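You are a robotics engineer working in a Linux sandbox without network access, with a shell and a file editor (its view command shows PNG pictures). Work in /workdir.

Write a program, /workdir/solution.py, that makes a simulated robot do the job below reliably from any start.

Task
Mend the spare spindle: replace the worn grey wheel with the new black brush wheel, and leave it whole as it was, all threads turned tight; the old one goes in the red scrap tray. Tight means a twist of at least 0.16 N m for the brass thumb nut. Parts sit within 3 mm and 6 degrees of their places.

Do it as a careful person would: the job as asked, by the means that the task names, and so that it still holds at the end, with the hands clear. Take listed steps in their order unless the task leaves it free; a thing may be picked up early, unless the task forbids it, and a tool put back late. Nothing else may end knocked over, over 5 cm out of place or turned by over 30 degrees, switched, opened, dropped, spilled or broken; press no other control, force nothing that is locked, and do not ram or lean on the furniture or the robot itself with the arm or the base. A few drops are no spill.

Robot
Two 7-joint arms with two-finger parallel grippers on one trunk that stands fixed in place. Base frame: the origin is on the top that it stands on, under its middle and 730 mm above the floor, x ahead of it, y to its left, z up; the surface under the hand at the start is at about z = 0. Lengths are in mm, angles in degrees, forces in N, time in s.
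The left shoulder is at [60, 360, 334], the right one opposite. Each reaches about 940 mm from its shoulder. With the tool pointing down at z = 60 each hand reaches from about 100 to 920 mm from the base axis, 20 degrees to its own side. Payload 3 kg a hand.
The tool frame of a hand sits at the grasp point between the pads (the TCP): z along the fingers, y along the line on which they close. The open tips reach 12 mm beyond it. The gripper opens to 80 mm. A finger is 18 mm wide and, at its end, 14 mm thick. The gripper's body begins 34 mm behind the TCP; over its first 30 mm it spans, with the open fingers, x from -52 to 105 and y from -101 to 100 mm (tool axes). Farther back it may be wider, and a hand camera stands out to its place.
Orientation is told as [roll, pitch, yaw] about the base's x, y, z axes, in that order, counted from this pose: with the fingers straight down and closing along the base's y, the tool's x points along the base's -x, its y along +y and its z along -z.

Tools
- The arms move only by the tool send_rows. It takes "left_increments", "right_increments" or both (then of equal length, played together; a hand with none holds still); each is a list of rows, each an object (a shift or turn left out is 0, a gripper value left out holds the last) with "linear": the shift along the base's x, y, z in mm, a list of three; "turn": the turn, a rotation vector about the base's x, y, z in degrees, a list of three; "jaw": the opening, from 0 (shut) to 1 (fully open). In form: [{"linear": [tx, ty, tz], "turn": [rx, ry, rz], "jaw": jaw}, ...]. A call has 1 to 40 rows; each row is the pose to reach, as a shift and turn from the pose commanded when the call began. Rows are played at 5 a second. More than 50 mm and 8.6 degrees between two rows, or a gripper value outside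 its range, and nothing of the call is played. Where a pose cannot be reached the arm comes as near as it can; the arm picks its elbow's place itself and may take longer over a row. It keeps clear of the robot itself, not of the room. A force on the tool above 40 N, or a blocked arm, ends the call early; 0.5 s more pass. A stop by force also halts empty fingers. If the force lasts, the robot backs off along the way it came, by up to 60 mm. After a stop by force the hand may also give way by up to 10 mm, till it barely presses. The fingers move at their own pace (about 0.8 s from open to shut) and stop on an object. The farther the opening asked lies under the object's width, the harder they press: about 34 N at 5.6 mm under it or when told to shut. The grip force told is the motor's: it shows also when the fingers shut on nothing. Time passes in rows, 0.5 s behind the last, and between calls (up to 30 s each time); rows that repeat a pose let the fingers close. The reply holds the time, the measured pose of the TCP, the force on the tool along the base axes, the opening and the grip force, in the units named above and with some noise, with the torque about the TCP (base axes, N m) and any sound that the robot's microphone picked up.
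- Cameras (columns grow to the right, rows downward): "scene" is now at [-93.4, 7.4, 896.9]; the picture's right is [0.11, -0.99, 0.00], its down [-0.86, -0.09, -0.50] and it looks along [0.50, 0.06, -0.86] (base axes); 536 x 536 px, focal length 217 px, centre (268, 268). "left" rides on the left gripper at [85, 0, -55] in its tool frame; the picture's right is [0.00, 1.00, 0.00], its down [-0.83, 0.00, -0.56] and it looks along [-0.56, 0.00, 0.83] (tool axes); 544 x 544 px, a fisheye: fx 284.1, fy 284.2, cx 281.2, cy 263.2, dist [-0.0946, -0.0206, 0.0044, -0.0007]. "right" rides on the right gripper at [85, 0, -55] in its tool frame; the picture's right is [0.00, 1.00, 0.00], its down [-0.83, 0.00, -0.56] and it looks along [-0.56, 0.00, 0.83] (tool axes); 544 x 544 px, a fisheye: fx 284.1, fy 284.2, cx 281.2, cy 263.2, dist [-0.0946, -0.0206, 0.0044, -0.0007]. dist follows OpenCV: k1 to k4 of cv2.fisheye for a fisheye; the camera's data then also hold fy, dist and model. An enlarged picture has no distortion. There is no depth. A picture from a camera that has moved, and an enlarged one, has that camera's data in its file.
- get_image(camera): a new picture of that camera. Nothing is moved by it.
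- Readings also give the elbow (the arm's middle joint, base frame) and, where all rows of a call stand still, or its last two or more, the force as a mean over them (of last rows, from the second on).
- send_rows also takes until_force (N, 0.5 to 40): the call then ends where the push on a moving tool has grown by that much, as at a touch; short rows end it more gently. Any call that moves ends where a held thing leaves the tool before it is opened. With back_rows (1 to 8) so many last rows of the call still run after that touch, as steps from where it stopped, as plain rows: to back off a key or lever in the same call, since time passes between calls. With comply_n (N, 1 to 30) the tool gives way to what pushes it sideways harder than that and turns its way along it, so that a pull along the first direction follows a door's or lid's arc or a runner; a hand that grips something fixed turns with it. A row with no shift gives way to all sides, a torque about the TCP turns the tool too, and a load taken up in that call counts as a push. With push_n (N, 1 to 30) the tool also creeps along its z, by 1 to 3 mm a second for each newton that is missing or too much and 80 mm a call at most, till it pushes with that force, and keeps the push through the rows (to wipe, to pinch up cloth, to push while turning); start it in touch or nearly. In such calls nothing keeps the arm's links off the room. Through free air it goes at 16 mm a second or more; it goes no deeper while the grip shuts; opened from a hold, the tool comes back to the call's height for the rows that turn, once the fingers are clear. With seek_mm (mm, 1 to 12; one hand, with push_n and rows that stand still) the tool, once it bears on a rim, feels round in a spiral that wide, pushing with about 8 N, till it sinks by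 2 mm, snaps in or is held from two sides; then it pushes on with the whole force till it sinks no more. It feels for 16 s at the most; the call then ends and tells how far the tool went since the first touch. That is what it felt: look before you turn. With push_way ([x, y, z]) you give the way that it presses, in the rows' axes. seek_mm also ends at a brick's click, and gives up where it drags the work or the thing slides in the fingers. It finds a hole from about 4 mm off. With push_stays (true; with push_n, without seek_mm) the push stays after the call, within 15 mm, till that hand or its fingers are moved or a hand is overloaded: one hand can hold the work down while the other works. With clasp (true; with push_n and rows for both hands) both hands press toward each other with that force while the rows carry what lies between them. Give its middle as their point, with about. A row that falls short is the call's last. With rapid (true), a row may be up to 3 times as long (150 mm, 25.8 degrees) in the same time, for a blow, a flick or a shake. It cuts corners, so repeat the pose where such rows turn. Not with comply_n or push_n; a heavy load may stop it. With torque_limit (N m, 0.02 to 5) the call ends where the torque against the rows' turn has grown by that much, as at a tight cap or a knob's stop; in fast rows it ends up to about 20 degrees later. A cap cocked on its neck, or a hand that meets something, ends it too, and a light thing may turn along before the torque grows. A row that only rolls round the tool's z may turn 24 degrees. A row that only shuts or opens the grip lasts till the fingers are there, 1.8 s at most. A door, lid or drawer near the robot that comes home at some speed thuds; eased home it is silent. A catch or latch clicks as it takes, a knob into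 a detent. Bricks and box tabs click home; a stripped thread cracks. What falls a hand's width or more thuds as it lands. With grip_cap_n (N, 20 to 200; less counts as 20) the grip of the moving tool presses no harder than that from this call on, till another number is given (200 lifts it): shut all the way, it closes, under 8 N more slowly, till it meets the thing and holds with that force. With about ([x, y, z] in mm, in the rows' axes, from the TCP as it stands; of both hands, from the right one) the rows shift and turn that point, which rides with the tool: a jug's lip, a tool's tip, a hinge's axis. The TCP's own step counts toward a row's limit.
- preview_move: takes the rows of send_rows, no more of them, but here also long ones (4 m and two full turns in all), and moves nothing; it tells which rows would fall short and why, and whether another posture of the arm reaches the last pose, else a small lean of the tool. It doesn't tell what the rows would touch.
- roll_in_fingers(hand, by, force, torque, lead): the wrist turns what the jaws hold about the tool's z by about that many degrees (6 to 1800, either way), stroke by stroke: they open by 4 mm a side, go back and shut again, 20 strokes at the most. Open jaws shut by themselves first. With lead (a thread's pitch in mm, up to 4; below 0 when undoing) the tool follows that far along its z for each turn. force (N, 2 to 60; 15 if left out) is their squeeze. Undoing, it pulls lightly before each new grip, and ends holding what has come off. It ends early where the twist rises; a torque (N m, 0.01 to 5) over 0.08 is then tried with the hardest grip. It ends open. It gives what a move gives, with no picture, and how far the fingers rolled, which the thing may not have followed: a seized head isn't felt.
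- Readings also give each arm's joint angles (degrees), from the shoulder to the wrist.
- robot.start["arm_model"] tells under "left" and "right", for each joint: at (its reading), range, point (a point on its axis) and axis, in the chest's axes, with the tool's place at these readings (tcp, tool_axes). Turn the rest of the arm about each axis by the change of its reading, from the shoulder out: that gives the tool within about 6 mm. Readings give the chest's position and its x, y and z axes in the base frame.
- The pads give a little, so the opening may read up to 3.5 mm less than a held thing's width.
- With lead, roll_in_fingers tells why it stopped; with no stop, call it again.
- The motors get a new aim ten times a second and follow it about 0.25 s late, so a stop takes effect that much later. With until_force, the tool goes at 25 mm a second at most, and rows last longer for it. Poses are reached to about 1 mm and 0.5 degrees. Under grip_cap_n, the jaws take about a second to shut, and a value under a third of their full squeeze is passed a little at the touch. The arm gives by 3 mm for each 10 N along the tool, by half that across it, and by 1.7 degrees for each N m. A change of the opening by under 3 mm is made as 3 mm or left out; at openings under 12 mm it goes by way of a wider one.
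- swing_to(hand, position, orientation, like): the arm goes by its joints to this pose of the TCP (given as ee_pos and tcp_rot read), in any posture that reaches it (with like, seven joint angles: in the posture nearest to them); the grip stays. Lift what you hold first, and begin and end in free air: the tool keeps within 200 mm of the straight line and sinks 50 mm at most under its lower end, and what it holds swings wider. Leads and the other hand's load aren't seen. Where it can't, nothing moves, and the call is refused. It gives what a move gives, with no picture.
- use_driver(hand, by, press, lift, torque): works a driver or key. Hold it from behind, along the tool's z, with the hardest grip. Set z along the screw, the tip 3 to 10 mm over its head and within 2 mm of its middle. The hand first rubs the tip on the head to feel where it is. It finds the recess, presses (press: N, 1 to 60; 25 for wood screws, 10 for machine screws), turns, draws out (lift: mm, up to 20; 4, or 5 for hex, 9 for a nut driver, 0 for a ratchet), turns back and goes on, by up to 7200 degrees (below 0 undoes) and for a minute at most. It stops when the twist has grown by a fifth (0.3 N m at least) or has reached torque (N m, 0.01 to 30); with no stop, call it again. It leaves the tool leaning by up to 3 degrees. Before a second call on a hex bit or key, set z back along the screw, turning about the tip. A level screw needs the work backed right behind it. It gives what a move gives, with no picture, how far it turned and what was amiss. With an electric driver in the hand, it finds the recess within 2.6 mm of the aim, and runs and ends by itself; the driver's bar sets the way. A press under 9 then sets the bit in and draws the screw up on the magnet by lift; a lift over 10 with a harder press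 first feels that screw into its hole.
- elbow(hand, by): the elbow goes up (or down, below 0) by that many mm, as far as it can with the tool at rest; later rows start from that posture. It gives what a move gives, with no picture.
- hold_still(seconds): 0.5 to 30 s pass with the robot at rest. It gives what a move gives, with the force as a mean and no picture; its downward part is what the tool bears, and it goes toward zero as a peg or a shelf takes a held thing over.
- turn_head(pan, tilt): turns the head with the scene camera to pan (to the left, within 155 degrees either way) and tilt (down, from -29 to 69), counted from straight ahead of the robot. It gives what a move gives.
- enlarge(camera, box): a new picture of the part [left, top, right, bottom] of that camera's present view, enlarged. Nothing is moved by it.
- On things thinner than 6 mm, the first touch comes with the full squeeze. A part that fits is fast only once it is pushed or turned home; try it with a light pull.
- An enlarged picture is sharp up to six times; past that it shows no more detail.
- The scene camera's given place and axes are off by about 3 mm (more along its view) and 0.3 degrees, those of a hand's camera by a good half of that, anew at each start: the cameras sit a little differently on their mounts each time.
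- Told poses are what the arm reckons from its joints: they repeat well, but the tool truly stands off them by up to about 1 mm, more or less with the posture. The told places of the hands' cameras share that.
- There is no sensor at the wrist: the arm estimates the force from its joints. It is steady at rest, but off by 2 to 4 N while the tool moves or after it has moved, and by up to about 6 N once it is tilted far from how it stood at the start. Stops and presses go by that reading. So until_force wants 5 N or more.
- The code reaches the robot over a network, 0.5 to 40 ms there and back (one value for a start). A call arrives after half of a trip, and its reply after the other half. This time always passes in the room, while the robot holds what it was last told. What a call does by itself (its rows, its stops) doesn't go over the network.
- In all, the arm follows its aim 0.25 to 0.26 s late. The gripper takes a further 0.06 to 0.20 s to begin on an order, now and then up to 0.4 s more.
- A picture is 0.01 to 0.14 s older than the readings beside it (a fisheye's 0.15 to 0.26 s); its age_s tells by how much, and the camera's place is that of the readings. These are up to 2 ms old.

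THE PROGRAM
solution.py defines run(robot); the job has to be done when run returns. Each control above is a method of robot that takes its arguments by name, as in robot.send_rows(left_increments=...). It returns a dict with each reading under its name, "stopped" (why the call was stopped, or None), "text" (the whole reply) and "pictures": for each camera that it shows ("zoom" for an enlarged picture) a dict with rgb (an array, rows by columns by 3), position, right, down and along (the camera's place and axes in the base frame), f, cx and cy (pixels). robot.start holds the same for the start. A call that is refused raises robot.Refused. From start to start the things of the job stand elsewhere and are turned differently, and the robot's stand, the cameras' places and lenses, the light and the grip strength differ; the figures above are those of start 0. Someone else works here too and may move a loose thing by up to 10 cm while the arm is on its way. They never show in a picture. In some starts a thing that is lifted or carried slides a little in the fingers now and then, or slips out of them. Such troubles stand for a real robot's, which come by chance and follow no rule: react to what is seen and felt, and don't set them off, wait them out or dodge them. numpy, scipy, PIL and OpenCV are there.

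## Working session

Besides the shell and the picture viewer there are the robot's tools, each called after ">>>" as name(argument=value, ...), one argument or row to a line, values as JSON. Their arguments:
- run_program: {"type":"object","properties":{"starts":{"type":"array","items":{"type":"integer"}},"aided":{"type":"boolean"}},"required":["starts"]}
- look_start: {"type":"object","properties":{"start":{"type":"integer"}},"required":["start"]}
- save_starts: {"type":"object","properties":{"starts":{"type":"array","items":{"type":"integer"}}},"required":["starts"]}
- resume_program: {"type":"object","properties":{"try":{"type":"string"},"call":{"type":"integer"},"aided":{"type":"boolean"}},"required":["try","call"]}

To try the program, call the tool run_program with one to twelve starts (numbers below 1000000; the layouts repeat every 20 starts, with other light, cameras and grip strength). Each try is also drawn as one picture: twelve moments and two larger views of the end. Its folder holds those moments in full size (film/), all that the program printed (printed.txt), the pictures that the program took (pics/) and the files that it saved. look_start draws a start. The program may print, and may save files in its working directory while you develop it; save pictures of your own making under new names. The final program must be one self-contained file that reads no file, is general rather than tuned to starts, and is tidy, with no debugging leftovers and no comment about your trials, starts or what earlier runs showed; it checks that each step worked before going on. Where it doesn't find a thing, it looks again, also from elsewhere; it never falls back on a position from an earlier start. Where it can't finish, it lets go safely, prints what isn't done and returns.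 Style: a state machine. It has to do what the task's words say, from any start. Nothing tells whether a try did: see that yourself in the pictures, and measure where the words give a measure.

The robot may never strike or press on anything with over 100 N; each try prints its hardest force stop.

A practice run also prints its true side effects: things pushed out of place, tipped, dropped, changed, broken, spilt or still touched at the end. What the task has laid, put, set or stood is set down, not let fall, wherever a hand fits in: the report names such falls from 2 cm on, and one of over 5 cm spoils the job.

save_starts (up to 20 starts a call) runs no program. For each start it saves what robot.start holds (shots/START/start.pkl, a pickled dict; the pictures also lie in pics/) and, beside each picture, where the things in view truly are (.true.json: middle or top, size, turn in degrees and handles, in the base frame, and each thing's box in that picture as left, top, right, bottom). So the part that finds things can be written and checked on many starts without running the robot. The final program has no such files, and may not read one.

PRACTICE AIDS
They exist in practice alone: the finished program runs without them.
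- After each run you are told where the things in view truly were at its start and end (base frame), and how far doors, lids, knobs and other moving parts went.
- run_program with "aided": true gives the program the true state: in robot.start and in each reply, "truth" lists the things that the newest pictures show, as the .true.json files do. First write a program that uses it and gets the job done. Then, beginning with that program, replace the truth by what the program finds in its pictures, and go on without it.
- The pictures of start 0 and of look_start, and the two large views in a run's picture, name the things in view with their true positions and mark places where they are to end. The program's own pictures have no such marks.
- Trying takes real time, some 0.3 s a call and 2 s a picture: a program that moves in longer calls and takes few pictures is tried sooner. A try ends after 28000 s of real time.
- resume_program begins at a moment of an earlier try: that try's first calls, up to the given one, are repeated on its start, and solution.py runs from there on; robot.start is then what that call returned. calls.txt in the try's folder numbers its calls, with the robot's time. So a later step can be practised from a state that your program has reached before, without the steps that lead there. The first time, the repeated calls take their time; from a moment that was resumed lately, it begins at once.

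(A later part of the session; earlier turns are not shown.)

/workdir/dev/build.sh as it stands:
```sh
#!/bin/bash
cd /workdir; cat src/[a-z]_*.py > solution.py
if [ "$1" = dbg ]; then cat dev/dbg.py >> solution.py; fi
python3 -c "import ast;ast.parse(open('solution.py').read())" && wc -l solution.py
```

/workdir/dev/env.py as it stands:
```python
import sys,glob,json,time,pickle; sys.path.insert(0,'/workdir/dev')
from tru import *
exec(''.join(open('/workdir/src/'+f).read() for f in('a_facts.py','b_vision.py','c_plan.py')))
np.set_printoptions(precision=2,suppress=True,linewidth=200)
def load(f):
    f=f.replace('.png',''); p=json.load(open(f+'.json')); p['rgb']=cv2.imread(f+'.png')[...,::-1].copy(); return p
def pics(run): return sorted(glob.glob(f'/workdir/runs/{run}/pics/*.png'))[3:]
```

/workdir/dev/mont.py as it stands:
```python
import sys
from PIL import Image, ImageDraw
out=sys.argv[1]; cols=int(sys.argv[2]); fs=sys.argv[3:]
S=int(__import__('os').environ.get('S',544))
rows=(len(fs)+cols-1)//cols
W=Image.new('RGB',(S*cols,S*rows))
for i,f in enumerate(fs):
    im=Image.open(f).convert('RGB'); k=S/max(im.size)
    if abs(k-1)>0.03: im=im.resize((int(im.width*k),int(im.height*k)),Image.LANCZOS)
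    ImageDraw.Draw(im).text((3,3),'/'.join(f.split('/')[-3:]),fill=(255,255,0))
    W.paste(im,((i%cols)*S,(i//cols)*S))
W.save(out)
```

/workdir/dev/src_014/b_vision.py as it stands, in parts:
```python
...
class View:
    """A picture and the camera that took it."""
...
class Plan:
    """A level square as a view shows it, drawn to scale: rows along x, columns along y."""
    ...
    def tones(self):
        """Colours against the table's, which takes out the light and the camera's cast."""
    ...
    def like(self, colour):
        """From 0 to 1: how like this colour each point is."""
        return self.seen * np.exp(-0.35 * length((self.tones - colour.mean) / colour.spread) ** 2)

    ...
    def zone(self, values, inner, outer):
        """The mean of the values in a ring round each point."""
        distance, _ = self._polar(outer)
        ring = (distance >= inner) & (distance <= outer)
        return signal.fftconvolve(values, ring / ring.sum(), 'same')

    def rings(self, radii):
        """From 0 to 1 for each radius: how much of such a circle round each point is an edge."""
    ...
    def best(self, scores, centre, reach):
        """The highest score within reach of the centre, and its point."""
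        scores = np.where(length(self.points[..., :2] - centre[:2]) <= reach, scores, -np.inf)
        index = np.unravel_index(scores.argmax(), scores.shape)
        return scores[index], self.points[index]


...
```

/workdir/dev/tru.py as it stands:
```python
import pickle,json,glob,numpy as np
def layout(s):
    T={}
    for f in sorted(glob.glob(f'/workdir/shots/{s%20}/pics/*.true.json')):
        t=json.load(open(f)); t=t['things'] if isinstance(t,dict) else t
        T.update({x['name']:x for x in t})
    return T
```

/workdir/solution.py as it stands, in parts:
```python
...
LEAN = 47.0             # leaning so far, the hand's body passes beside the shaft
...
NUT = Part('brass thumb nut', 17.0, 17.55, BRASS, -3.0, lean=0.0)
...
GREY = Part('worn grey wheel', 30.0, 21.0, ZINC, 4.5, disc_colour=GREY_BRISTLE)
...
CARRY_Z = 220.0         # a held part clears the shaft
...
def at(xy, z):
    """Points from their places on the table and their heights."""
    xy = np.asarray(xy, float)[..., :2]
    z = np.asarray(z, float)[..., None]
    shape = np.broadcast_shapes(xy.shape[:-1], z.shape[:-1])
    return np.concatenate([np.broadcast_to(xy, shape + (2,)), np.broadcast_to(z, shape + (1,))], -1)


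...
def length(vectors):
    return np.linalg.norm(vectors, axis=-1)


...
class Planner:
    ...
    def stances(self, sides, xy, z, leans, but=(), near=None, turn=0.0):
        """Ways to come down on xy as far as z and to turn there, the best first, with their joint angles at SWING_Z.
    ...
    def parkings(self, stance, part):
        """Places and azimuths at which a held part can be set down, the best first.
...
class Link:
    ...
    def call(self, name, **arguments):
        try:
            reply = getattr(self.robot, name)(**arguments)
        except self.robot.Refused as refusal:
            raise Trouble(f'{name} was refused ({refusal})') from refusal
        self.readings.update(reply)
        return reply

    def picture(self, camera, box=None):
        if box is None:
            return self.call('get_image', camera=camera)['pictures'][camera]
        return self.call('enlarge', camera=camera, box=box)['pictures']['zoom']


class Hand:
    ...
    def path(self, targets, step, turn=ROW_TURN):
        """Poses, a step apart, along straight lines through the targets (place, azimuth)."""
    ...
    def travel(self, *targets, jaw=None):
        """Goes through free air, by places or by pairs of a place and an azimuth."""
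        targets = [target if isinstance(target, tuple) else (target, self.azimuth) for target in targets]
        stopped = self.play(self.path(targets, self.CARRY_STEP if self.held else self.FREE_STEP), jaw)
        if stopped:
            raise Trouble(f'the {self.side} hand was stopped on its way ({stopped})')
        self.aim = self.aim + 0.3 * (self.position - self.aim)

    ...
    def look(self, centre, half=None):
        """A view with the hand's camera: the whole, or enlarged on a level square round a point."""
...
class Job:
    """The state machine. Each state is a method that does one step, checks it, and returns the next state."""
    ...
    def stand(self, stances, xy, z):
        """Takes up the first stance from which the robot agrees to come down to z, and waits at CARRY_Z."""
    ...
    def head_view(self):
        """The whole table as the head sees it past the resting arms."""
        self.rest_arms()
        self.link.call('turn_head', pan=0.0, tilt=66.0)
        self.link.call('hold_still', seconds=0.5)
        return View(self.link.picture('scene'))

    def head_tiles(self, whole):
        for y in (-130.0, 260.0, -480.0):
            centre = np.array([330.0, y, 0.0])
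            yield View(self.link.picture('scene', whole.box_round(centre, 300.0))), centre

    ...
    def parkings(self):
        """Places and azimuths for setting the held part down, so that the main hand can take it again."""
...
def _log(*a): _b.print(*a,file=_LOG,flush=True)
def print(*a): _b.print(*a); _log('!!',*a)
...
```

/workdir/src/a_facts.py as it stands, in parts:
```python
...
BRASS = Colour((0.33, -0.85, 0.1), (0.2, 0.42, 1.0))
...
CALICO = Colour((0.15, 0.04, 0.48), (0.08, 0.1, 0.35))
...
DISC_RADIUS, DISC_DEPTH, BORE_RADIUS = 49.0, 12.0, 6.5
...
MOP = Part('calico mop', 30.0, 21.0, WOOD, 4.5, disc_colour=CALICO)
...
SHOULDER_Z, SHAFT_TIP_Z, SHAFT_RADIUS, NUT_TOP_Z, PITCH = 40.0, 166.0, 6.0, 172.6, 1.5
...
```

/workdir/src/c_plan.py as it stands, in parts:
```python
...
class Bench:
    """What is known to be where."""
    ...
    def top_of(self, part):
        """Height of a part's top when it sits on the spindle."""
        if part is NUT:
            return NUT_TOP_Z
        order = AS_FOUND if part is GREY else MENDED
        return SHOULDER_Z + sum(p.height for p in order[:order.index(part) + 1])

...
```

View /workdir/runs/015_start3/film.png

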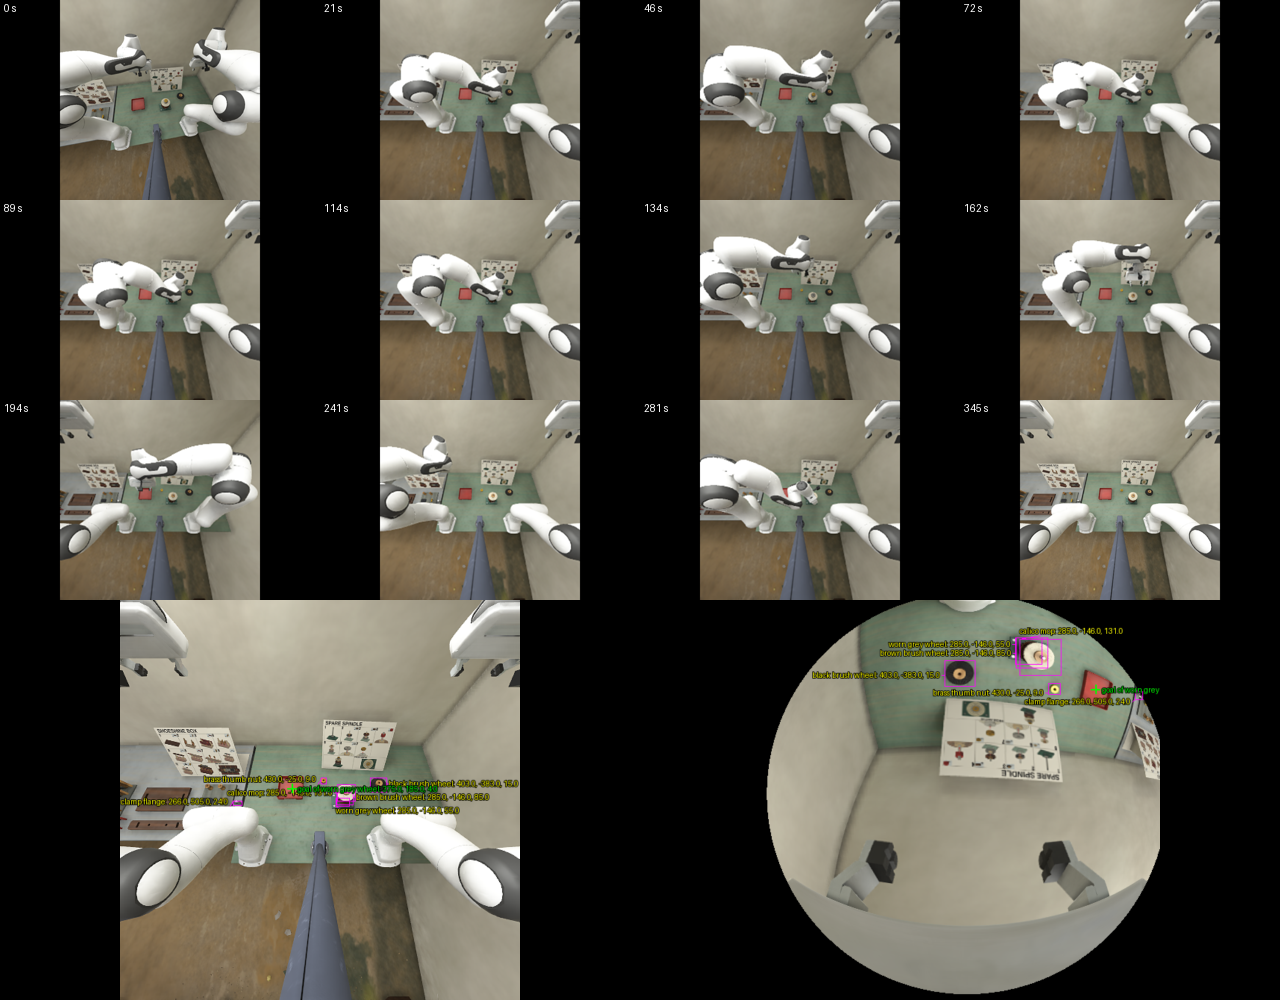

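```bash
cd /workdir && cp -r src dev/src_015 && cat > dev/x_drop.py <<'E'

# ======== drop experiment ========
import pickle as _pk
_SH=[]
def _truth(r):
    t=r.get('truth') or []
    return {x['name']:x for x in (t['things'] if isinstance(t,dict) else t)}
def _keep(kind,part,view,**k):
    _SH.append(dict(kind=kind,part=part and part.name,png=cv2.imencode('.png',view.picture['rgb'][...,::-1])[1],pic={a:b for a,b in view.picture.items() if a!='rgb'},pos=view.position,truth=dict(_T),**k))
class Drop(Job):
    def survey(self):
        out=Job.survey(self)
        w=self.head_view(); _keep('whole0',None,w)
        for v,c in self.head_tiles(w): _keep('tile0',None,v,centre=c)
        self.dice=np.random.default_rng(int(abs(self.link.readings['left_ee_pos'][0]*10+self.bench.spindle[0]*1000)))
        self.dropped=[]
        return out
    def lay_out(self):
        self.laid_out=True; return self.choose
    def choose(self):
        if self.bench.stack==[GREY] and not self.hand.held: return self.shoot
        return Job.choose(self)
    def park(self):
        hand,part,b=self.hand,self.hand.held,self.bench
        o=self.planner.parkings(hand.stance,part); place=o[int(self.dice.integers(min(len(o),60)))][0]
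        way=(place-b.spindle)/length(place-b.spindle)
        r=self.dice.uniform(25,75) if self.dice.random()<0.5 else self.dice.uniform(85,140)
        hand.held=None
        poses=hand.path([(at(hand.aim[:2]+way*(r+25),hand.aim[2]),hand.azimuth)],25.0)
        rows=hand.rows(poses); rows[max(0,len(rows)-3)]['jaw']=1.0
        self.link.call('send_rows',left_increments=rows); hand.aim=poses[-1][0]
        self.link.call('hold_still',seconds=5.0); _T.pop(part.name,None)
        self.link.picture('left')
        if part.name not in _T: self.head_view()
        t=_T.get(part.name)
        _b.print('DROP',part.name,'r %.0f'%r,t and (np.round(np.array(t['centre'][:2])-b.spindle),t['centre'][2],'tilt',t['tilt']))
        if t and length(np.array(t['centre'][:2])-b.spindle)<4 and part is not NUT: b.stack.append(part)
        else:
            b.loose[part]=at(t['centre'],t['centre'][2]+part.height/2) if t else np.array([-900.,0,0]); self.dropped.append(part)
        return self.choose
    def shoot(self):
        w=self.head_view(); _keep('whole',None,w)
        for v,c in self.head_tiles(w): _keep('tile',None,v,centre=c)
        for part in self.dropped:
            t=_T.get(part.name)
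            if not t or t['centre'][2]<0: continue
            c=np.array(t['centre'])
            try:
                st=self.planner.stances(['left'],c,CARRY_Z-20,[LEAN/2],turn=90.0) or self.planner.stances(self.hands,c,CARRY_Z-20,[LEAN/2])
                self.stand(st,c,CARRY_Z-20); hand=self.hand
                for k in range(2):
                    _keep('hand',part,hand.look(c,160.),centre=c,half=160); _keep('hand',part,hand.look(c,60.),centre=c,half=60)
                    if k==0: hand.travel((hand.aim,hand.azimuth+90.0))
            except Trouble as e: _b.print('shoot',part.name,e)
        return None
    def finish(self): pass
def run(robot):
    j=_J[0]=Drop(robot); j.now=''
    try: j.run()
    except Exception: _b.print(_tb.format_exc()[-900:]); _log(_tb.format_exc())
    _pk.dump(_SH,open('shots.pkl','wb'))
E
dev/build.sh dbg && cat dev/x_drop.py >> solution.py && python3 -c "import ast;ast.parse(open('solution.py').read())"
```

```text
1515 solution.py
```

>>> run_program(
  starts=[21,22,24,25,26,28,29,31,33,35,36,38],
  aided=true,
)

```text
start 21: the program ran to its end; ended at 278 s after 206 calls; force stops 0; side effects: spindle mop was dropped, not set down; spindle brown was dropped, not set down; spindle nut was dropped, not set down; picture: runs/016_start21/film.png
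truly, at the start (base frame, mm): black brush wheel middle [191.0, -198.0, 15.0], turned -28.0 degrees; brown brush wheel middle [285.0, 5.0, 85.0], turned -90.0 degrees; calico mop middle [285.0, 5.0, 131.0], turned -90.0 degrees; clamp flange middle [285.0, 5.0, 151.0], turned -90.0 degrees; brass thumb nut middle [285.0, 5.0, 164.0], turned -90.0 degrees; worn grey wheel middle [285.0, 5.0, 55.0], turned -90.0 degrees; spindle scrap top [375.0, 335.0, 4.0], turned -90.0 degrees; leaflet middle [567.0, -142.0, 133.0], turned -74.0 degrees; red scrap tray middle [375.0, 335.0, 15.0], turned -90.0 degrees
truly, at the end (base frame, mm): black brush wheel middle [191.0, -198.0, 15.0], turned -28.0 degrees; brown brush wheel middle [449.0, 160.0, 28.0], turned -68.0 degrees; red spacer middle [273.0, -96.0, 8.0], turned 125.0 degrees; calico mop middle [340.0, 100.0, 23.0], turned -86.0 degrees; clamp flange middle [308.0, -112.0, 5.0], turned -84.0 degrees; brass thumb nut middle [452.0, 134.0, 9.0], turned -32.0 degrees; worn grey wheel middle [285.0, 5.0, 55.0], turned -77.0 degrees; spindle scrap top [375.0, 335.0, 4.0], turned -90.0 degrees; red scrap tray middle [375.0, 335.0, 15.0], turned -90.0 degrees; leaflet middle [567.0, -142.0, 133.0], turned -74.0 degrees
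DROP brass thumb nut r 34 (array([168., 129.]), 9.0, 'tilt', 180)
DROP clamp flange r 136 (array([  24., -117.]), 5.0, 'tilt', 0)
DROP calico mop r 122 (array([50., 97.]), 23.0, 'tilt', 11)
DROP red spacer r 55 (array([ -11., -101.]), 8.0, 'tilt', 180)
DROP brown brush wheel r 45 (array([165., 155.]), 28.0, 'tilt', 18)

start 22: the program ran to its end; ended at 288 s after 206 calls; force stops 0; side effects: none; picture: runs/016_start22/film.png
truly, at the start (base frame, mm): black brush wheel middle [266.0, -331.0, 15.0], turned -44.0 degrees; brown brush wheel middle [235.0, -45.0, 85.0], turned -90.0 degrees; calico mop middle [235.0, -45.0, 131.0], turned -90.0 degrees; clamp flange middle [235.0, -45.0, 151.0], turned -90.0 degrees; brass thumb nut middle [235.0, -45.0, 164.0], turned -90.0 degrees; worn grey wheel middle [235.0, -45.0, 55.0], turned -90.0 degrees; spindle scrap top [325.0, 285.0, 4.0], turned -90.0 degrees; leaflet middle [554.0, -1.0, 133.0], turned -98.0 degrees
truly, at the end (base frame, mm): black brush wheel middle [266.0, -331.0, 15.0], turned -44.0 degrees; brown brush wheel middle [354.0, 65.0, 15.0], turned 22.0 degrees; red spacer middle [459.0, 191.0, 8.0], turned -169.0 degrees; calico mop middle [189.0, 56.0, 23.0], turned -89.0 degrees; clamp flange middle [309.0, 5.0, 5.0], turned -83.0 degrees; brass thumb nut middle [262.0, -165.0, 9.0], turned 94.0 degrees; worn grey wheel middle [235.0, -45.0, 55.0], turned -90.0 degrees; spindle scrap top [325.0, 285.0, 4.0], turned -90.0 degrees; leaflet middle [554.0, -1.0, 133.0], turned -98.0 degrees; red scrap tray middle [325.0, 285.0, 15.0], turned -90.0 degrees
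DROP brass thumb nut r 105 (array([  28., -119.]), 9.0, 'tilt', 180)
DROP clamp flange r 35 (array([71., 51.]), 10.0, 'tilt', 13)
DROP calico mop r 120 (array([-45., 102.]), 23.0, 'tilt', 10)
DROP red spacer r 125 (array([225., 237.]), 8.0, 'tilt', 0)
DROP brown brush wheel r 43 (array([120., 111.]), 15.0, 'tilt', 180)

start 24: the program ran to its end; ended at 275 s after 206 calls; force stops 0; side effects: spindle brown was dropped, not set down; spindle nut was dropped, not set down; spindle mop was dropped, not set down; picture: runs/016_start24/film.png
truly, at the start (base frame, mm): black brush wheel middle [297.0, -279.0, 15.0], turned 45.0 degrees; brown brush wheel middle [285.0, -95.0, 85.0], turned -90.0 degrees; calico mop middle [285.0, -95.0, 131.0], turned -90.0 degrees; clamp flange middle [285.0, -95.0, 151.0], turned -90.0 degrees; brass thumb nut middle [285.0, -95.0, 164.0], turned -90.0 degrees; worn grey wheel middle [285.0, -95.0, 55.0], turned -90.0 degrees; spindle scrap top [375.0, 235.0, 4.0], turned -90.0 degrees; leaflet middle [612.0, -218.0, 133.0], turned -89.0 degrees; red scrap tray middle [375.0, 235.0, 15.0], turned -90.0 degrees
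truly, at the end (base frame, mm): black brush wheel middle [297.0, -279.0, 15.0], turned 45.0 degrees; brown brush wheel middle [414.0, 37.0, 15.0], turned 37.0 degrees; red spacer middle [486.0, 96.0, 8.0], turned 114.0 degrees; calico mop middle [361.0, -48.0, 16.0], turned -8.0 degrees; clamp flange middle [246.0, -14.0, 13.0], turned -93.0 degrees; brass thumb nut middle [397.0, 136.0, 9.0], turned 17.0 degrees; worn grey wheel middle [284.0, -95.0, 55.0], turned -92.0 degrees; spindle scrap top [375.0, 236.0, 4.0], turned -90.0 degrees; red scrap tray middle [375.0, 236.0, 15.0], turned -90.0 degrees; leaflet middle [612.0, -218.0, 133.0], turned -89.0 degrees
DROP brass thumb nut r 32 (array([112., 231.]), 9.0, 'tilt', 180)
DROP clamp flange r 117 (array([-39.,  81.]), 13.0, 'tilt', 21)
DROP calico mop r 28 (array([69., 52.]), 31.0, 'tilt', 142)
DROP red spacer r 85 (array([201., 191.]), 8.0, 'tilt', 180)
DROP brown brush wheel r 74 (array([129., 132.]), 15.0, 'tilt', 180)

start 25: the program ran to its end; ended at 267 s after 191 calls; force stops 0; side effects: spindle nut was dropped, not set down; spindle mop was dropped, not set down; spindle brown was dropped, not set down; picture: runs/016_start25/film.png
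truly, at the start (base frame, mm): black brush wheel middle [246.0, -148.0, 15.0], turned -55.0 degrees; brown brush wheel middle [235.0, 5.0, 85.0], turned -90.0 degrees; calico mop middle [235.0, 5.0, 131.0], turned -90.0 degrees; clamp flange middle [235.0, 5.0, 151.0], turned -90.0 degrees; brass thumb nut middle [235.0, 5.0, 164.0], turned -90.0 degrees; worn grey wheel middle [235.0, 5.0, 55.0], turned -90.0 degrees; spindle scrap top [325.0, 335.0, 4.0], turned -90.0 degrees; leaflet middle [462.0, -204.0, 133.0], turned -82.0 degrees; red scrap tray middle [325.0, 335.0, 15.0], turned -90.0 degrees
truly, at the end (base frame, mm): black brush wheel middle [246.0, -148.0, 15.0], turned -55.0 degrees; brown brush wheel middle [331.0, 110.0, 45.0], turned -90.0 degrees; red spacer middle [360.0, 28.0, 8.0], turned 179.0 degrees; calico mop middle [330.0, 127.0, 15.0], turned -82.0 degrees; clamp flange middle [310.0, 229.0, 5.0], turned -110.0 degrees; brass thumb nut middle [682.0, 213.0, 18.0], turned -171.0 degrees; worn grey wheel middle [235.0, 5.0, 55.0], turned -90.0 degrees; spindle scrap top [325.0, 338.0, 4.0], turned -90.0 degrees; red scrap tray middle [325.0, 338.0, 15.0], turned -90.0 degrees; leaflet middle [462.0, -204.0, 133.0], turned -82.0 degrees
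DROP brass thumb nut r 74 (array([446., 208.]), 18.0, 'tilt', 90)
DROP clamp flange r 46 (array([17., 18.]), 153.0, 'tilt', 43)
DROP calico mop r 60 (array([ 92., 121.]), 15.0, 'tilt', 180)
DROP red spacer r 28 (array([124.,  23.]), 8.0, 'tilt', 0)
DROP brown brush wheel r 124 (array([ 95., 105.]), 45.0, 'tilt', 0)
shoot brass thumb nut no stance reaches the place

start 26: the program ran to its end; ended at 286 s after 207 calls; force stops 0; side effects: spindle nut was dropped, not set down; spindle brown was dropped, not set down; spindle mop was dropped, not set down; picture: runs/016_start26/film.png
truly, at the start (base frame, mm): black brush wheel middle [307.0, -368.0, 15.0], turned 52.0 degrees; brown brush wheel middle [235.0, -195.0, 85.0], turned -90.0 degrees; calico mop middle [235.0, -195.0, 131.0], turned -90.0 degrees; clamp flange middle [235.0, -195.0, 151.0], turned -90.0 degrees; brass thumb nut middle [235.0, -195.0, 164.0], turned -90.0 degrees; worn grey wheel middle [235.0, -195.0, 55.0], turned -90.0 degrees; spindle scrap top [325.0, 135.0, 4.0], turned -90.0 degrees; leaflet middle [553.0, -374.0, 133.0], turned -90.0 degrees
truly, at the end (base frame, mm): black brush wheel middle [307.0, -368.0, 15.0], turned 52.0 degrees; brown brush wheel middle [307.0, -153.0, 60.0], turned -85.0 degrees; calico mop middle [375.0, -131.0, 15.0], turned -12.0 degrees; clamp flange middle [333.0, -109.0, 5.0], turned -6.0 degrees; brass thumb nut middle [316.0, -269.0, 9.0], turned 168.0 degrees; worn grey wheel middle [235.0, -195.0, 55.0], turned -90.0 degrees; spindle scrap top [325.0, 135.0, 4.0], turned -90.0 degrees; leaflet middle [553.0, -374.0, 133.0], turned -90.0 degrees; red scrap tray middle [325.0, 135.0, 15.0], turned -90.0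 degrees
DROP brass thumb nut r 33 (array([ 81., -73.]), 9.0, 'tilt', 180)
DROP clamp flange r 53 (array([98., 87.]), 5.0, 'tilt', 180)
DROP calico mop r 94 (array([122.,  63.]), 21.0, 'tilt', 160)
DROP red spacer r 63 (array([63., 72.]), 15.0, 'tilt', 90)
DROP brown brush wheel r 92 (array([72., 43.]), 60.0, 'tilt', 22)

start 28: the program ran to its end; ended at 253 s after 178 calls; force stops 0; side effects: spindle brown was dropped, not set down; spindle mop was dropped, not set down; spindle nut was dropped, not set down; picture: runs/016_start28/film.png
truly, at the start (base frame, mm): black brush wheel middle [275.0, -321.0, 15.0], turned 13.0 degrees; brown brush wheel middle [235.0, -45.0, 85.0], turned -90.0 degrees; calico mop middle [235.0, -45.0, 131.0], turned -90.0 degrees; clamp flange middle [235.0, -45.0, 151.0], turned -90.0 degrees; brass thumb nut middle [235.0, -45.0, 164.0], turned -90.0 degrees; worn grey wheel middle [235.0, -45.0, 55.0], turned -90.0 degrees; spindle scrap top [325.0, 285.0, 4.0], turned -90.0 degrees; leaflet middle [562.0, -111.0, 133.0], turned -91.0 degrees
truly, at the end (base frame, mm): 
DROP brass thumb nut r 95 (array([233.,  57.]), 17.0, 'tilt', 60)
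DROP clamp flange r 27 (array([169., 113.]), 5.0, 'tilt', 180)
DROP calico mop r 70 None
DROP red spacer r 32 None
DROP brown brush wheel r 133 None

start 29: the program ran to its end; ended at 276 s after 206 calls; force stops 0; side effects: spindle mop was dropped, not set down; spindle nut was dropped, not set down; spindle brown was dropped, not set down; picture: runs/016_start29/film.png
truly, at the start (base frame, mm): black brush wheel middle [205.0, -136.0, 15.0], turned 14.0 degrees; brown brush wheel middle [285.0, 5.0, 85.0], turned -90.0 degrees; calico mop middle [285.0, 5.0, 131.0], turned -90.0 degrees; clamp flange middle [285.0, 5.0, 151.0], turned -90.0 degrees; brass thumb nut middle [285.0, 5.0, 164.0], turned -90.0 degrees; worn grey wheel middle [285.0, 5.0, 55.0], turned -90.0 degrees; spindle scrap top [375.0, 335.0, 4.0], turned -90.0 degrees; leaflet middle [542.0, -195.0, 133.0], turned -96.0 degrees; red scrap tray middle [375.0, 335.0, 15.0], turned -90.0 degrees
truly, at the end (base frame, mm): black brush wheel middle [205.0, -136.0, 15.0], turned 14.0 degrees; brown brush wheel middle [285.0, -90.0, 24.0], turned 94.0 degrees; red spacer middle [331.0, 54.0, 74.0], turned -90.0 degrees; calico mop middle [343.0, 68.0, 43.0], turned -81.0 degrees; clamp flange middle [293.0, -113.0, 5.0], turned 34.0 degrees; brass thumb nut middle [500.0, 180.0, 9.0], turned 10.0 degrees; worn grey wheel middle [284.0, 5.0, 55.0], turned -89.0 degrees; spindle scrap top [375.0, 335.0, 4.0], turned -90.0 degrees; leaflet middle [542.0, -195.0, 133.0], turned -96.0 degrees
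DROP brass thumb nut r 86 (array([216., 176.]), 9.0, 'tilt', 180)
DROP clamp flange r 115 (array([   9., -117.]), 5.0, 'tilt', 180)
DROP calico mop r 109 (array([62., 66.]), 45.0, 'tilt', 48)
DROP red spacer r 30 (array([47., 50.]), 74.0, 'tilt', 42)
DROP brown brush wheel r 54 (array([  1., -94.]), 24.0, 'tilt', 169)

start 31: the program ran to its end; ended at 327 s after 222 calls; force stops 0; side effects: spindle spacer is still touched; picture: runs/016_start31/film.png
truly, at the start (base frame, mm): black brush wheel middle [278.0, -286.0, 15.0], turned -119.0 degrees; brown brush wheel middle [285.0, -95.0, 85.0], turned -90.0 degrees; calico mop middle [285.0, -95.0, 131.0], turned -90.0 degrees; clamp flange middle [285.0, -95.0, 151.0], turned -90.0 degrees; brass thumb nut middle [285.0, -95.0, 164.0], turned -90.0 degrees; worn grey wheel middle [285.0, -95.0, 55.0], turned -90.0 degrees; spindle scrap top [375.0, 235.0, 4.0], turned -90.0 degrees; leaflet middle [577.0, -120.0, 133.0], turned -83.0 degrees; red scrap tray middle [375.0, 235.0, 15.0], turned -90.0 degrees
truly, at the end (base frame, mm): 
DROP brass thumb nut r 117 (array([ 19., 143.]), 9.0, 'tilt', 180)
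DROP clamp flange r 34 (array([-1.,  0.]), 151.0, 'tilt', 0)
DROP clamp flange r 102 None
DROP calico mop r 68 None
DROP red spacer r 73 None
take_off: the hand met something beside the shaft
take_off: the hand met something beside the shaft
take_off: the hand met something beside the shaft
take_off: the hand met something beside the shaft
take_off: the hand met something beside the shaft
take_off: the hand met something beside the shaft
take_off: the hand met something beside the shaft
take_off: the hand met something beside the shaft

start 33: the program ran to its end; ended at 286 s after 204 calls; force stops 0; side effects: spindle nut was dropped, not set down; spindle brown was dropped, not set down; spindle mop was dropped, not set down; picture: runs/016_start33/film.png
truly, at the start (base frame, mm): black brush wheel middle [266.0, -272.0, 15.0], turned -67.0 degrees; brown brush wheel middle [285.0, -95.0, 85.0], turned -90.0 degrees; calico mop middle [285.0, -95.0, 131.0], turned -90.0 degrees; clamp flange middle [285.0, -95.0, 151.0], turned -90.0 degrees; brass thumb nut middle [285.0, -95.0, 164.0], turned -90.0 degrees; worn grey wheel middle [285.0, -95.0, 55.0], turned -90.0 degrees; spindle scrap top [375.0, 235.0, 4.0], turned -90.0 degrees; leaflet middle [606.0, -195.0, 133.0], turned -85.0 degrees
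truly, at the end (base frame, mm): black brush wheel middle [266.0, -272.0, 15.0], turned -67.0 degrees; brown brush wheel middle [351.0, 47.0, 35.0], turned -135.0 degrees; red spacer middle [517.0, 150.0, 8.0], turned 165.0 degrees; calico mop middle [350.0, -19.0, 30.0], turned -83.0 degrees; clamp flange middle [341.0, -25.0, 13.0], turned -90.0 degrees; brass thumb nut middle [353.0, 110.0, 9.0], turned 153.0 degrees; worn grey wheel middle [285.0, -95.0, 55.0], turned -89.0 degrees; spindle scrap top [375.0, 235.0, 4.0], turned -90.0 degrees; red scrap tray middle [375.0, 235.0, 15.0], turned -90.0 degrees; leaflet middle [606.0, -195.0, 133.0], turned -85.0 degrees
DROP brass thumb nut r 113 (array([ 68., 205.]), 9.0, 'tilt', 180)
DROP clamp flange r 122 (array([56., 70.]), 13.0, 'tilt', 21)
DROP calico mop r 110 (array([63., 75.]), 31.0, 'tilt', 20)
DROP red spacer r 60 (array([-18.,  36.]), 96.0, 'tilt', 0)
DROP brown brush wheel r 125 (array([ 66., 142.]), 35.0, 'tilt', 28)

start 35: the program ran to its end; ended at 261 s after 189 calls; force stops 0; side effects: spindle brown was dropped, not set down; spindle mop was dropped, not set down; spindle nut was dropped, not set down; picture: runs/016_start35/film.png
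truly, at the start (base frame, mm): black brush wheel middle [272.0, -266.0, 15.0], turned 27.0 degrees; brown brush wheel middle [235.0, -45.0, 85.0], turned -90.0 degrees; calico mop middle [235.0, -45.0, 131.0], turned -90.0 degrees; clamp flange middle [235.0, -45.0, 151.0], turned -90.0 degrees; brass thumb nut middle [235.0, -45.0, 164.0], turned -90.0 degrees; worn grey wheel middle [235.0, -45.0, 55.0], turned -90.0 degrees; spindle scrap top [325.0, 285.0, 4.0], turned -90.0 degrees; leaflet middle [513.0, -53.0, 133.0], turned -92.0 degrees
truly, at the end (base frame, mm): black brush wheel middle [272.0, -266.0, 15.0], turned 27.0 degrees; brown brush wheel middle [328.0, 81.0, 24.0], turned -95.0 degrees; red spacer middle [171.0, 162.0, 8.0], turned 11.0 degrees; calico mop middle [253.0, -164.0, 15.0], turned 134.0 degrees; clamp flange middle [207.0, 65.0, 5.0], turned 144.0 degrees; brass thumb nut middle [295.0, 38.0, 11.0], turned -87.0 degrees; worn grey wheel middle [235.0, -45.0, 55.0], turned -90.0 degrees; spindle scrap top [325.0, 285.0, 4.0], turned -90.0 degrees; red scrap tray middle [325.0, 285.0, 15.0], turned -90.0 degrees; leaflet middle [513.0, -53.0, 133.0], turned -92.0 degrees
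DROP brass thumb nut r 123 (array([56., 81.]), 11.0, 'tilt', 12)
DROP clamp flange r 65 (array([-29., 110.]), 5.0, 'tilt', 180)
DROP calico mop r 56 (array([  17., -119.]), 15.0, 'tilt', 180)
DROP red spacer r 128 (array([-65., 207.]), 8.0, 'tilt', 180)
DROP brown brush wheel r 97 (array([ 92., 126.]), 24.0, 'tilt', 11)
shoot red spacer the right hand fell short of its pose
shoot brown brush wheel the right hand fell short of its pose

start 36: the program ran to its end; ended at 274 s after 204 calls; force stops 0; side effects: spindle brown was dropped, not set down; spindle nut was dropped, not set down; spindle mop was dropped, not set down; picture: runs/016_start36/film.png
truly, at the start (base frame, mm): black brush wheel middle [234.0, -224.0, 15.0], turned 107.0 degrees; brown brush wheel middle [185.0, -45.0, 85.0], turned -90.0 degrees; calico mop middle [185.0, -45.0, 131.0], turned -90.0 degrees; clamp flange middle [185.0, -45.0, 151.0], turned -90.0 degrees; brass thumb nut middle [185.0, -45.0, 164.0], turned -90.0 degrees; worn grey wheel middle [185.0, -45.0, 55.0], turned -90.0 degrees; spindle scrap top [275.0, 285.0, 4.0], turned -90.0 degrees; leaflet middle [475.0, -213.0, 133.0], turned -85.0 degrees
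truly, at the end (base frame, mm): black brush wheel middle [234.0, -224.0, 15.0], turned 107.0 degrees; brown brush wheel middle [331.0, 13.0, 33.0], turned -84.0 degrees; red spacer middle [214.0, 17.0, 41.0], turned 19.0 degrees; calico mop middle [239.0, 41.0, 27.0], turned -72.0 degrees; clamp flange middle [278.0, -37.0, 5.0], turned -19.0 degrees; brass thumb nut middle [269.0, 14.0, 9.0], turned -90.0 degrees; worn grey wheel middle [185.0, -45.0, 55.0], turned -90.0 degrees; spindle scrap top [275.0, 285.0, 4.0], turned -90.0 degrees; leaflet middle [475.0, -213.0, 133.0], turned -85.0 degrees; red scrap tray middle [275.0, 285.0, 15.0], turned -90.0 degrees
DROP brass thumb nut r 30 (array([83., 59.]), 9.0, 'tilt', 0)
DROP clamp flange r 60 (array([91., 20.]), 13.0, 'tilt', 158)
DROP calico mop r 121 (array([62., 78.]), 30.0, 'tilt', 19)
DROP red spacer r 93 (array([63., 49.]), 51.0, 'tilt', 161)
DROP brown brush wheel r 131 (array([146.,  58.]), 33.0, 'tilt', 25)

start 38: the program ran to its end; ended at 174 s after 159 calls; force stops 0; side effects: none; picture: runs/016_start38/film.png
truly, at the start (base frame, mm): black brush wheel middle [280.0, -274.0, 15.0], turned -180.0 degrees; brown brush wheel middle [235.0, -45.0, 85.0], turned -90.0 degrees; calico mop middle [235.0, -45.0, 131.0], turned -90.0 degrees; clamp flange middle [235.0, -45.0, 151.0], turned -90.0 degrees; brass thumb nut middle [235.0, -45.0, 164.0], turned -90.0 degrees; worn grey wheel middle [235.0, -45.0, 55.0], turned -90.0 degrees; spindle scrap top [325.0, 285.0, 4.0], turned -90.0 degrees; leaflet middle [502.0, -202.0, 133.0], turned -93.0 degrees
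truly, at the end (base frame, mm): black brush wheel middle [280.0, -274.0, 15.0], turned -180.0 degrees; brown brush wheel middle [235.0, -45.0, 85.0], turned -90.0 degrees; calico mop middle [235.0, -45.0, 131.0], turned -90.0 degrees; clamp flange middle [235.0, -45.0, 151.0], turned -90.0 degrees; brass thumb nut middle [235.0, -45.0, 164.0], turned -90.0 degrees; worn grey wheel middle [235.0, -45.0, 55.0], turned -90.0 degrees; spindle scrap top [325.0, 285.0, 4.0], turned -90.0 degrees; leaflet middle [502.0, -202.0, 133.0], turned -93.0 degrees
sight_shaft: the nut is not seen
sight_shaft: the nut is not seen
sight_shaft: the nut is not seen
sight_shaft: the nut is not seen
sight_shaft: the nut is not seen
sight_shaft: the nut is not seen
sight_shaft: the nut is not seen
sight_shaft: the nut is not seen
```

```bash
cd /workdir; grep -v '^  #' runs/016_start38/log.txt | head -20; ls runs/016_start38/pics | head -20; echo; grep -n 'swin\|==' runs/016_start28/log.txt | cut -c1-220 | tail -32
```

```text
== survey None t=0 call 0
    spot_tray #5 0.80 [330.8 288.4  15. ] 0.0 err [5.8 3.4]
    spot_part #8 black brush wheel 0.89 [ 289.1 -271.7   30. ] err [9.1 2.3 0. ] tilt 0 0.7s
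== sight_shaft None t=12 call 14
    gauge_top #19 brass thumb nut 0.31 [ 382.4 -265.3  175.4] err [ 147.4 -220.3    2.4] tilt 0 0.0s
!! sight_shaft: the nut is not seen
== recover None t=19 call 19
== survey None t=20 call 20
    spot_tray #25 0.81 [330.8 288.4  15. ] 0.0 err [5.8 3.4]
    spot_part #28 black brush wheel 0.89 [ 289.1 -271.7   30. ] err [9.1 2.3 0. ] tilt 0 0.7s
== sight_shaft None t=34 call 34
    gauge_top #39 brass thumb nut 0.37 [ 347.  -232.5  167.7] err [ 112.  -187.5   -5.3] tilt 0 0.1s
!! sight_shaft: the nut is not seen
== recover None t=42 call 39
== survey None t=43 call 40
    spot_tray #45 0.81 [330.8 288.4  15. ] 0.0 err [5.8 3.4]
    spot_part #48 black brush wheel 0.89 [ 289.1 -271.7   30. ] err [9.1 2.3 0. ] tilt 0 0.7s
== sight_shaft None t=57 call 54
    gauge_top #59 brass thumb nut 0.32 [ 347.8 -235.7  171.1] err [ 112.8 -190.7   -1.9] tilt 0 0.1s
!! sight_shaft: the nut is not seen
000_left.json
000_left.png
000_right.json
000_right.png
000_scene.json
000_scene.png
006_scene.json
006_scene.png
007_zoom.json
007_zoom.png
008_zoom.json
008_zoom.png
009_zoom.json
009_zoom.png
013_scene.json
013_scene.png
014_zoom.json
014_zoom.png
015_zoom.json
015_zoom.png

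1:== survey None t=0 call 0
2:  #1 2s swin l  p [310.1, 360.4, 692.8] F [1.7, -1.0, -0.4] w 80.0 ff 0.0 ('q', [0, -48, 0, 108, 0, 105, 0], 'dq', 0) 
3:  #2 4s swin r  p [310.2, -359.7, 693.4] F [-0.1, 0.5, 1.1] w 80.0 ff 0.2 ('q', [0, -48, 0, 108, 0, 105, 0], 'dq', 0) 
6:== sight_shaft None t=11 call 14
7:  #15 16s swin l  p [234.0, -41.6, 340.2] F [1.0, -0.9, 0.0] w 80.0 ff 0.0 ('q', [66, -19, 1, 138, 0, 62, -184], 'dq', 1) 
19:  #33 35s swin l  p [237.0, -45.7, 340.0] F [0.9, -1.1, 0.2] w 80.0 ff 0.0 ('q', [48, -1, 2, 122, 35, 93, 42], 'dq', 4) 
23:== undo_nut brass thumb nut t=38 call 38
25:  #40 46s swin l  p [233.8, -42.0, 339.7] F [1.3, -1.4, -0.3] w 80.0 ff 0.0 ('q', [68, -19, -1, 138, 0, 61, -183], 'dq', 1) 
65:== lift_off brass thumb nut t=118 call 81
69:== take_off clamp flange t=127 call 86
71:  #88 129s swin l  p [237.3, -45.5, 340.0] F [1.7, 0.6, 0.8] w 79.6 ff 0.1 ('q', [50, -1, 1, 122, 34, 93, 42], 'dq', 3) 
76:== lift_off clamp flange t=135 call 93
80:== take_off calico mop t=144 call 98
82:  #100 146s swin l  p [236.4, -45.7, 339.7] F [1.1, -1.0, 0.1] w 79.8 ff 0.1 ('q', [47, -1, 4, 122, 35, 93, 42], 'dq', 6) 
87:== lift_off calico mop t=152 call 105
92:  #112 167s swin l  p [310.9, 359.4, 692.9] F [0.0, -1.2, 1.0] w 80.0 ff 0.1 ('q', [0, -48, 0, 108, 0, 105, 0], 'dq', 0) 
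93:== take_off red spacer t=169 call 115
94:  #116 171s swin l  p [237.2, -46.5, 339.7] F [1.0, -0.6, 1.2] w 80.0 ff 0.0 ('q', [48, -1, 2, 122, 34, 93, 42], 'dq', 4) 
99:== lift_off red spacer t=179 call 121
104:  #128 194s swin l  p [310.5, 359.5, 693.4] F [1.2, -1.2, 0.6] w 79.6 ff 0.0 ('q', [0, -48, 0, 108, 0, 105, 0], 'dq', 0) 
105:== take_off brown brush wheel t=196 call 131
106:  #132 199s swin l  p [237.1, -44.9, 340.4] F [1.7, -0.6, 1.1] w 79.6 ff 0.0 ('q', [48, -2, 3, 122, 35, 93, 42], 'dq', 5) 
111:== lift_off brown brush wheel t=207 call 137
116:  #144 224s swin l  p [310.7, 360.3, 693.7] F [1.2, -1.1, 0.3] w 80.0 ff 0.1 ('q', [0, -48, 0, 108, 0, 105, 0], 'dq', 0) 
117:  #154 233s swin l  p [466.4, 12.2, 340.1] F [0.2, -1.9, -0.3] w 80.0 ff 0.0 ('q', [42, -12, -2, 139, -1, 30, -178], 'dq', 2) 
121:  #167 245s swin l  p [402.1, 66.7, 338.9] F [1.6, -1.7, 1.2] w 80.0 ff 0.0 ('q', [45, -21, 2, 143, -27, 52, -97], 'dq', 1) 
```

View /workdir/runs/016_start28/film.png

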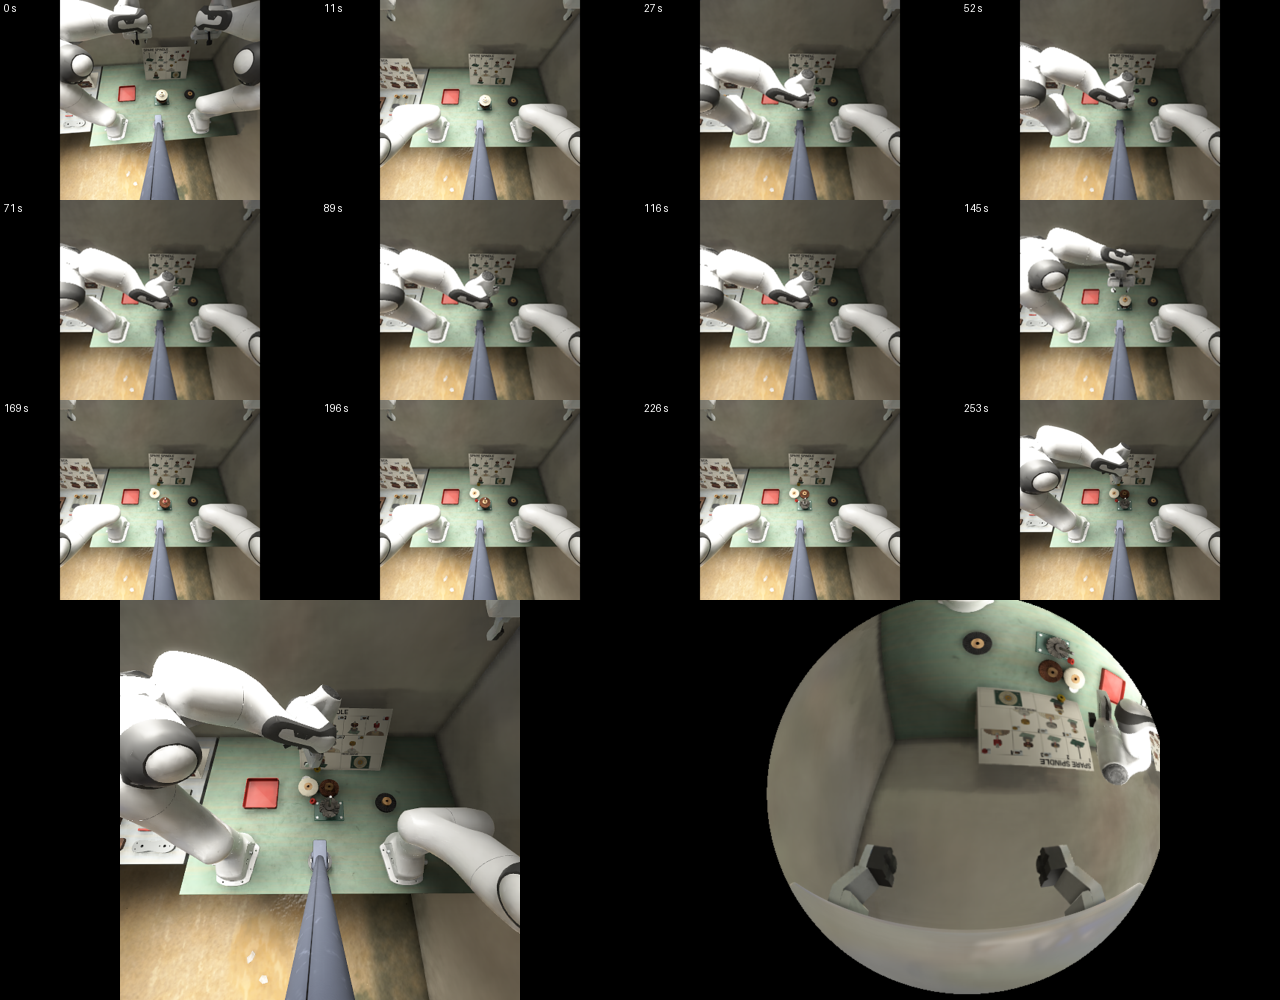

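```bash
cd /workdir && S=536 python3 dev/mont.py pics/m.png 2 runs/016_start38/pics/006_scene.png runs/016_start38/pics/007_zoom.png && cat > /tmp/x.py <<'E'
exec(open('/workdir/dev/env.py').read())
for run in ['016_start38','016_start21','016_start22','016_start24','016_start25','016_start26','016_start28','016_start29','016_start31','016_start33','016_start35','016_start36']:
    s=int(run.split('start')[1]); sp=np.array(layout(s)['brass thumb nut']['centre'][:2])
    view=View(load(f'/workdir/runs/{run}/pics/007_zoom')); centre=np.array([330.,-130,0]); reach=330
    nut = Plan(view, at(centre, NUT_TOP_Z), reach + 60.0, 1.5)
    mop = Plan(view, at(centre, Bench().top_of(MOP) - DISC_DEPTH), reach + 60.0, nut.step)
    marks = [next(nut.rings((NUT.hub,))), nut.zone(nut.like(BRASS), BORE_RADIUS + 2.0, NUT.hub - 2.0),
             next(mop.rings((DISC_RADIUS,))), mop.zone(mop.like(CALICO), 36.0, DISC_RADIUS - 3.0)]
    sc=np.prod(np.clip(marks, 0.0, 1.0), 0) ** 0.25
    b,p=nut.best(sc,at(sp,0),15); i=np.unravel_index(length(nut.points-p).argmin(),sc.shape)
    ringn=(length(nut.points-p)>8.5)&(length(nut.points-p)<15.5); ringm=(length(nut.points-p)>36)&(length(nut.points-p)<46)
    b2,p2=nut.best(sc*(length(nut.points[...,:2]-sp)>30),centre,reach)
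    print(run,'%.2f'%b,np.array([m[i] for m in marks]),'nut',np.median(nut.tones[ringn],0),np.exp(np.median(nut.logs[ringn],0)).round(),'mop',np.median(mop.tones[ringm],0),np.exp(np.median(mop.logs[ringm],0)).round(),'false %.2f'%b2,p2[:2].round())
E
python3 /tmp/x.py
```

```text
016_start38 0.37 [0.44 0.19 0.44 0.48] nut [0.06 0.1  0.43] [251. 247. 216.] mop [0.05 0.1  0.54] [257. 245. 206.] false 0.44 [ 450. -236.]
016_start21 0.76 [0.83 0.5  0.88 0.94] nut [ 0.17 -0.41  0.61] [249. 232. 122.] mop [0.16 0.05 0.48] [218. 207. 173.] false 0.38 [ 513. -192.]
016_start22 0.40 [0.29 0.2  0.63 0.67] nut [0.12 0.06 0.37] [257. 257. 217.] mop [0.11 0.11 0.43] [258. 257. 226.] false 0.43 [492. -49.]
016_start24 0.93 [0.9  0.99 0.95 0.9 ] nut [ 0.34 -0.9   0.2 ] [215. 169.  55.] mop [0.15 0.04 0.44] [223. 212. 179.] false 0.41 [ 556. -256.]
016_start25 0.70 [0.8  0.37 0.87 0.94] nut [ 0.1  -0.36  0.52] [258. 251. 141.] mop [0.14 0.05 0.44] [240. 224. 190.] false 0.37 [ 412. -242.]
016_start26 0.91 [0.91 0.99 0.95 0.79] nut [ 0.34 -0.92  0.06] [224. 162.  54.] mop [0.11 0.05 0.43] [256. 232. 202.] false 0.38 [ 418. -228.]
016_start28 0.39 [0.32 0.21 0.5  0.66] nut [0.11 0.06 0.34] [251. 246. 222.] mop [0.09 0.09 0.44] [257. 252. 230.] false 0.44 [ 500. -150.]
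016_start29 0.90 [0.88 0.93 0.89 0.91] nut [ 0.29 -0.74  0.34] [237. 206.  87.] mop [0.15 0.04 0.41] [218. 219. 205.] false 0.44 [ 471. -229.]
016_start31 0.85 [0.87 0.74 0.95 0.86] nut [ 0.23 -0.57  0.5 ] [252. 223.  99.] mop [0.14 0.06 0.51] [240. 230. 195.] false 0.43 [ 532. -163.]
016_start33 0.93 [0.89 0.99 0.92 0.91] nut [ 0.35 -0.9   0.13] [187. 153.  53.] mop [0.15 0.05 0.43] [204. 205. 183.] false 0.39 [ 549. -238.]
016_start35 0.62 [0.69 0.25 0.92 0.92] nut [ 0.1  -0.18  0.5 ] [231. 237. 164.] mop [0.13 0.05 0.42] [220. 216. 190.] false 0.43 [458. -96.]
016_start36 0.50 [0.61 0.16 0.88 0.75] nut [ 0.06 -0.07  0.5 ] [257. 257. 189.] mop [0.1  0.08 0.45] [253. 244. 210.] false 0.39 [ 416. -252.]
```

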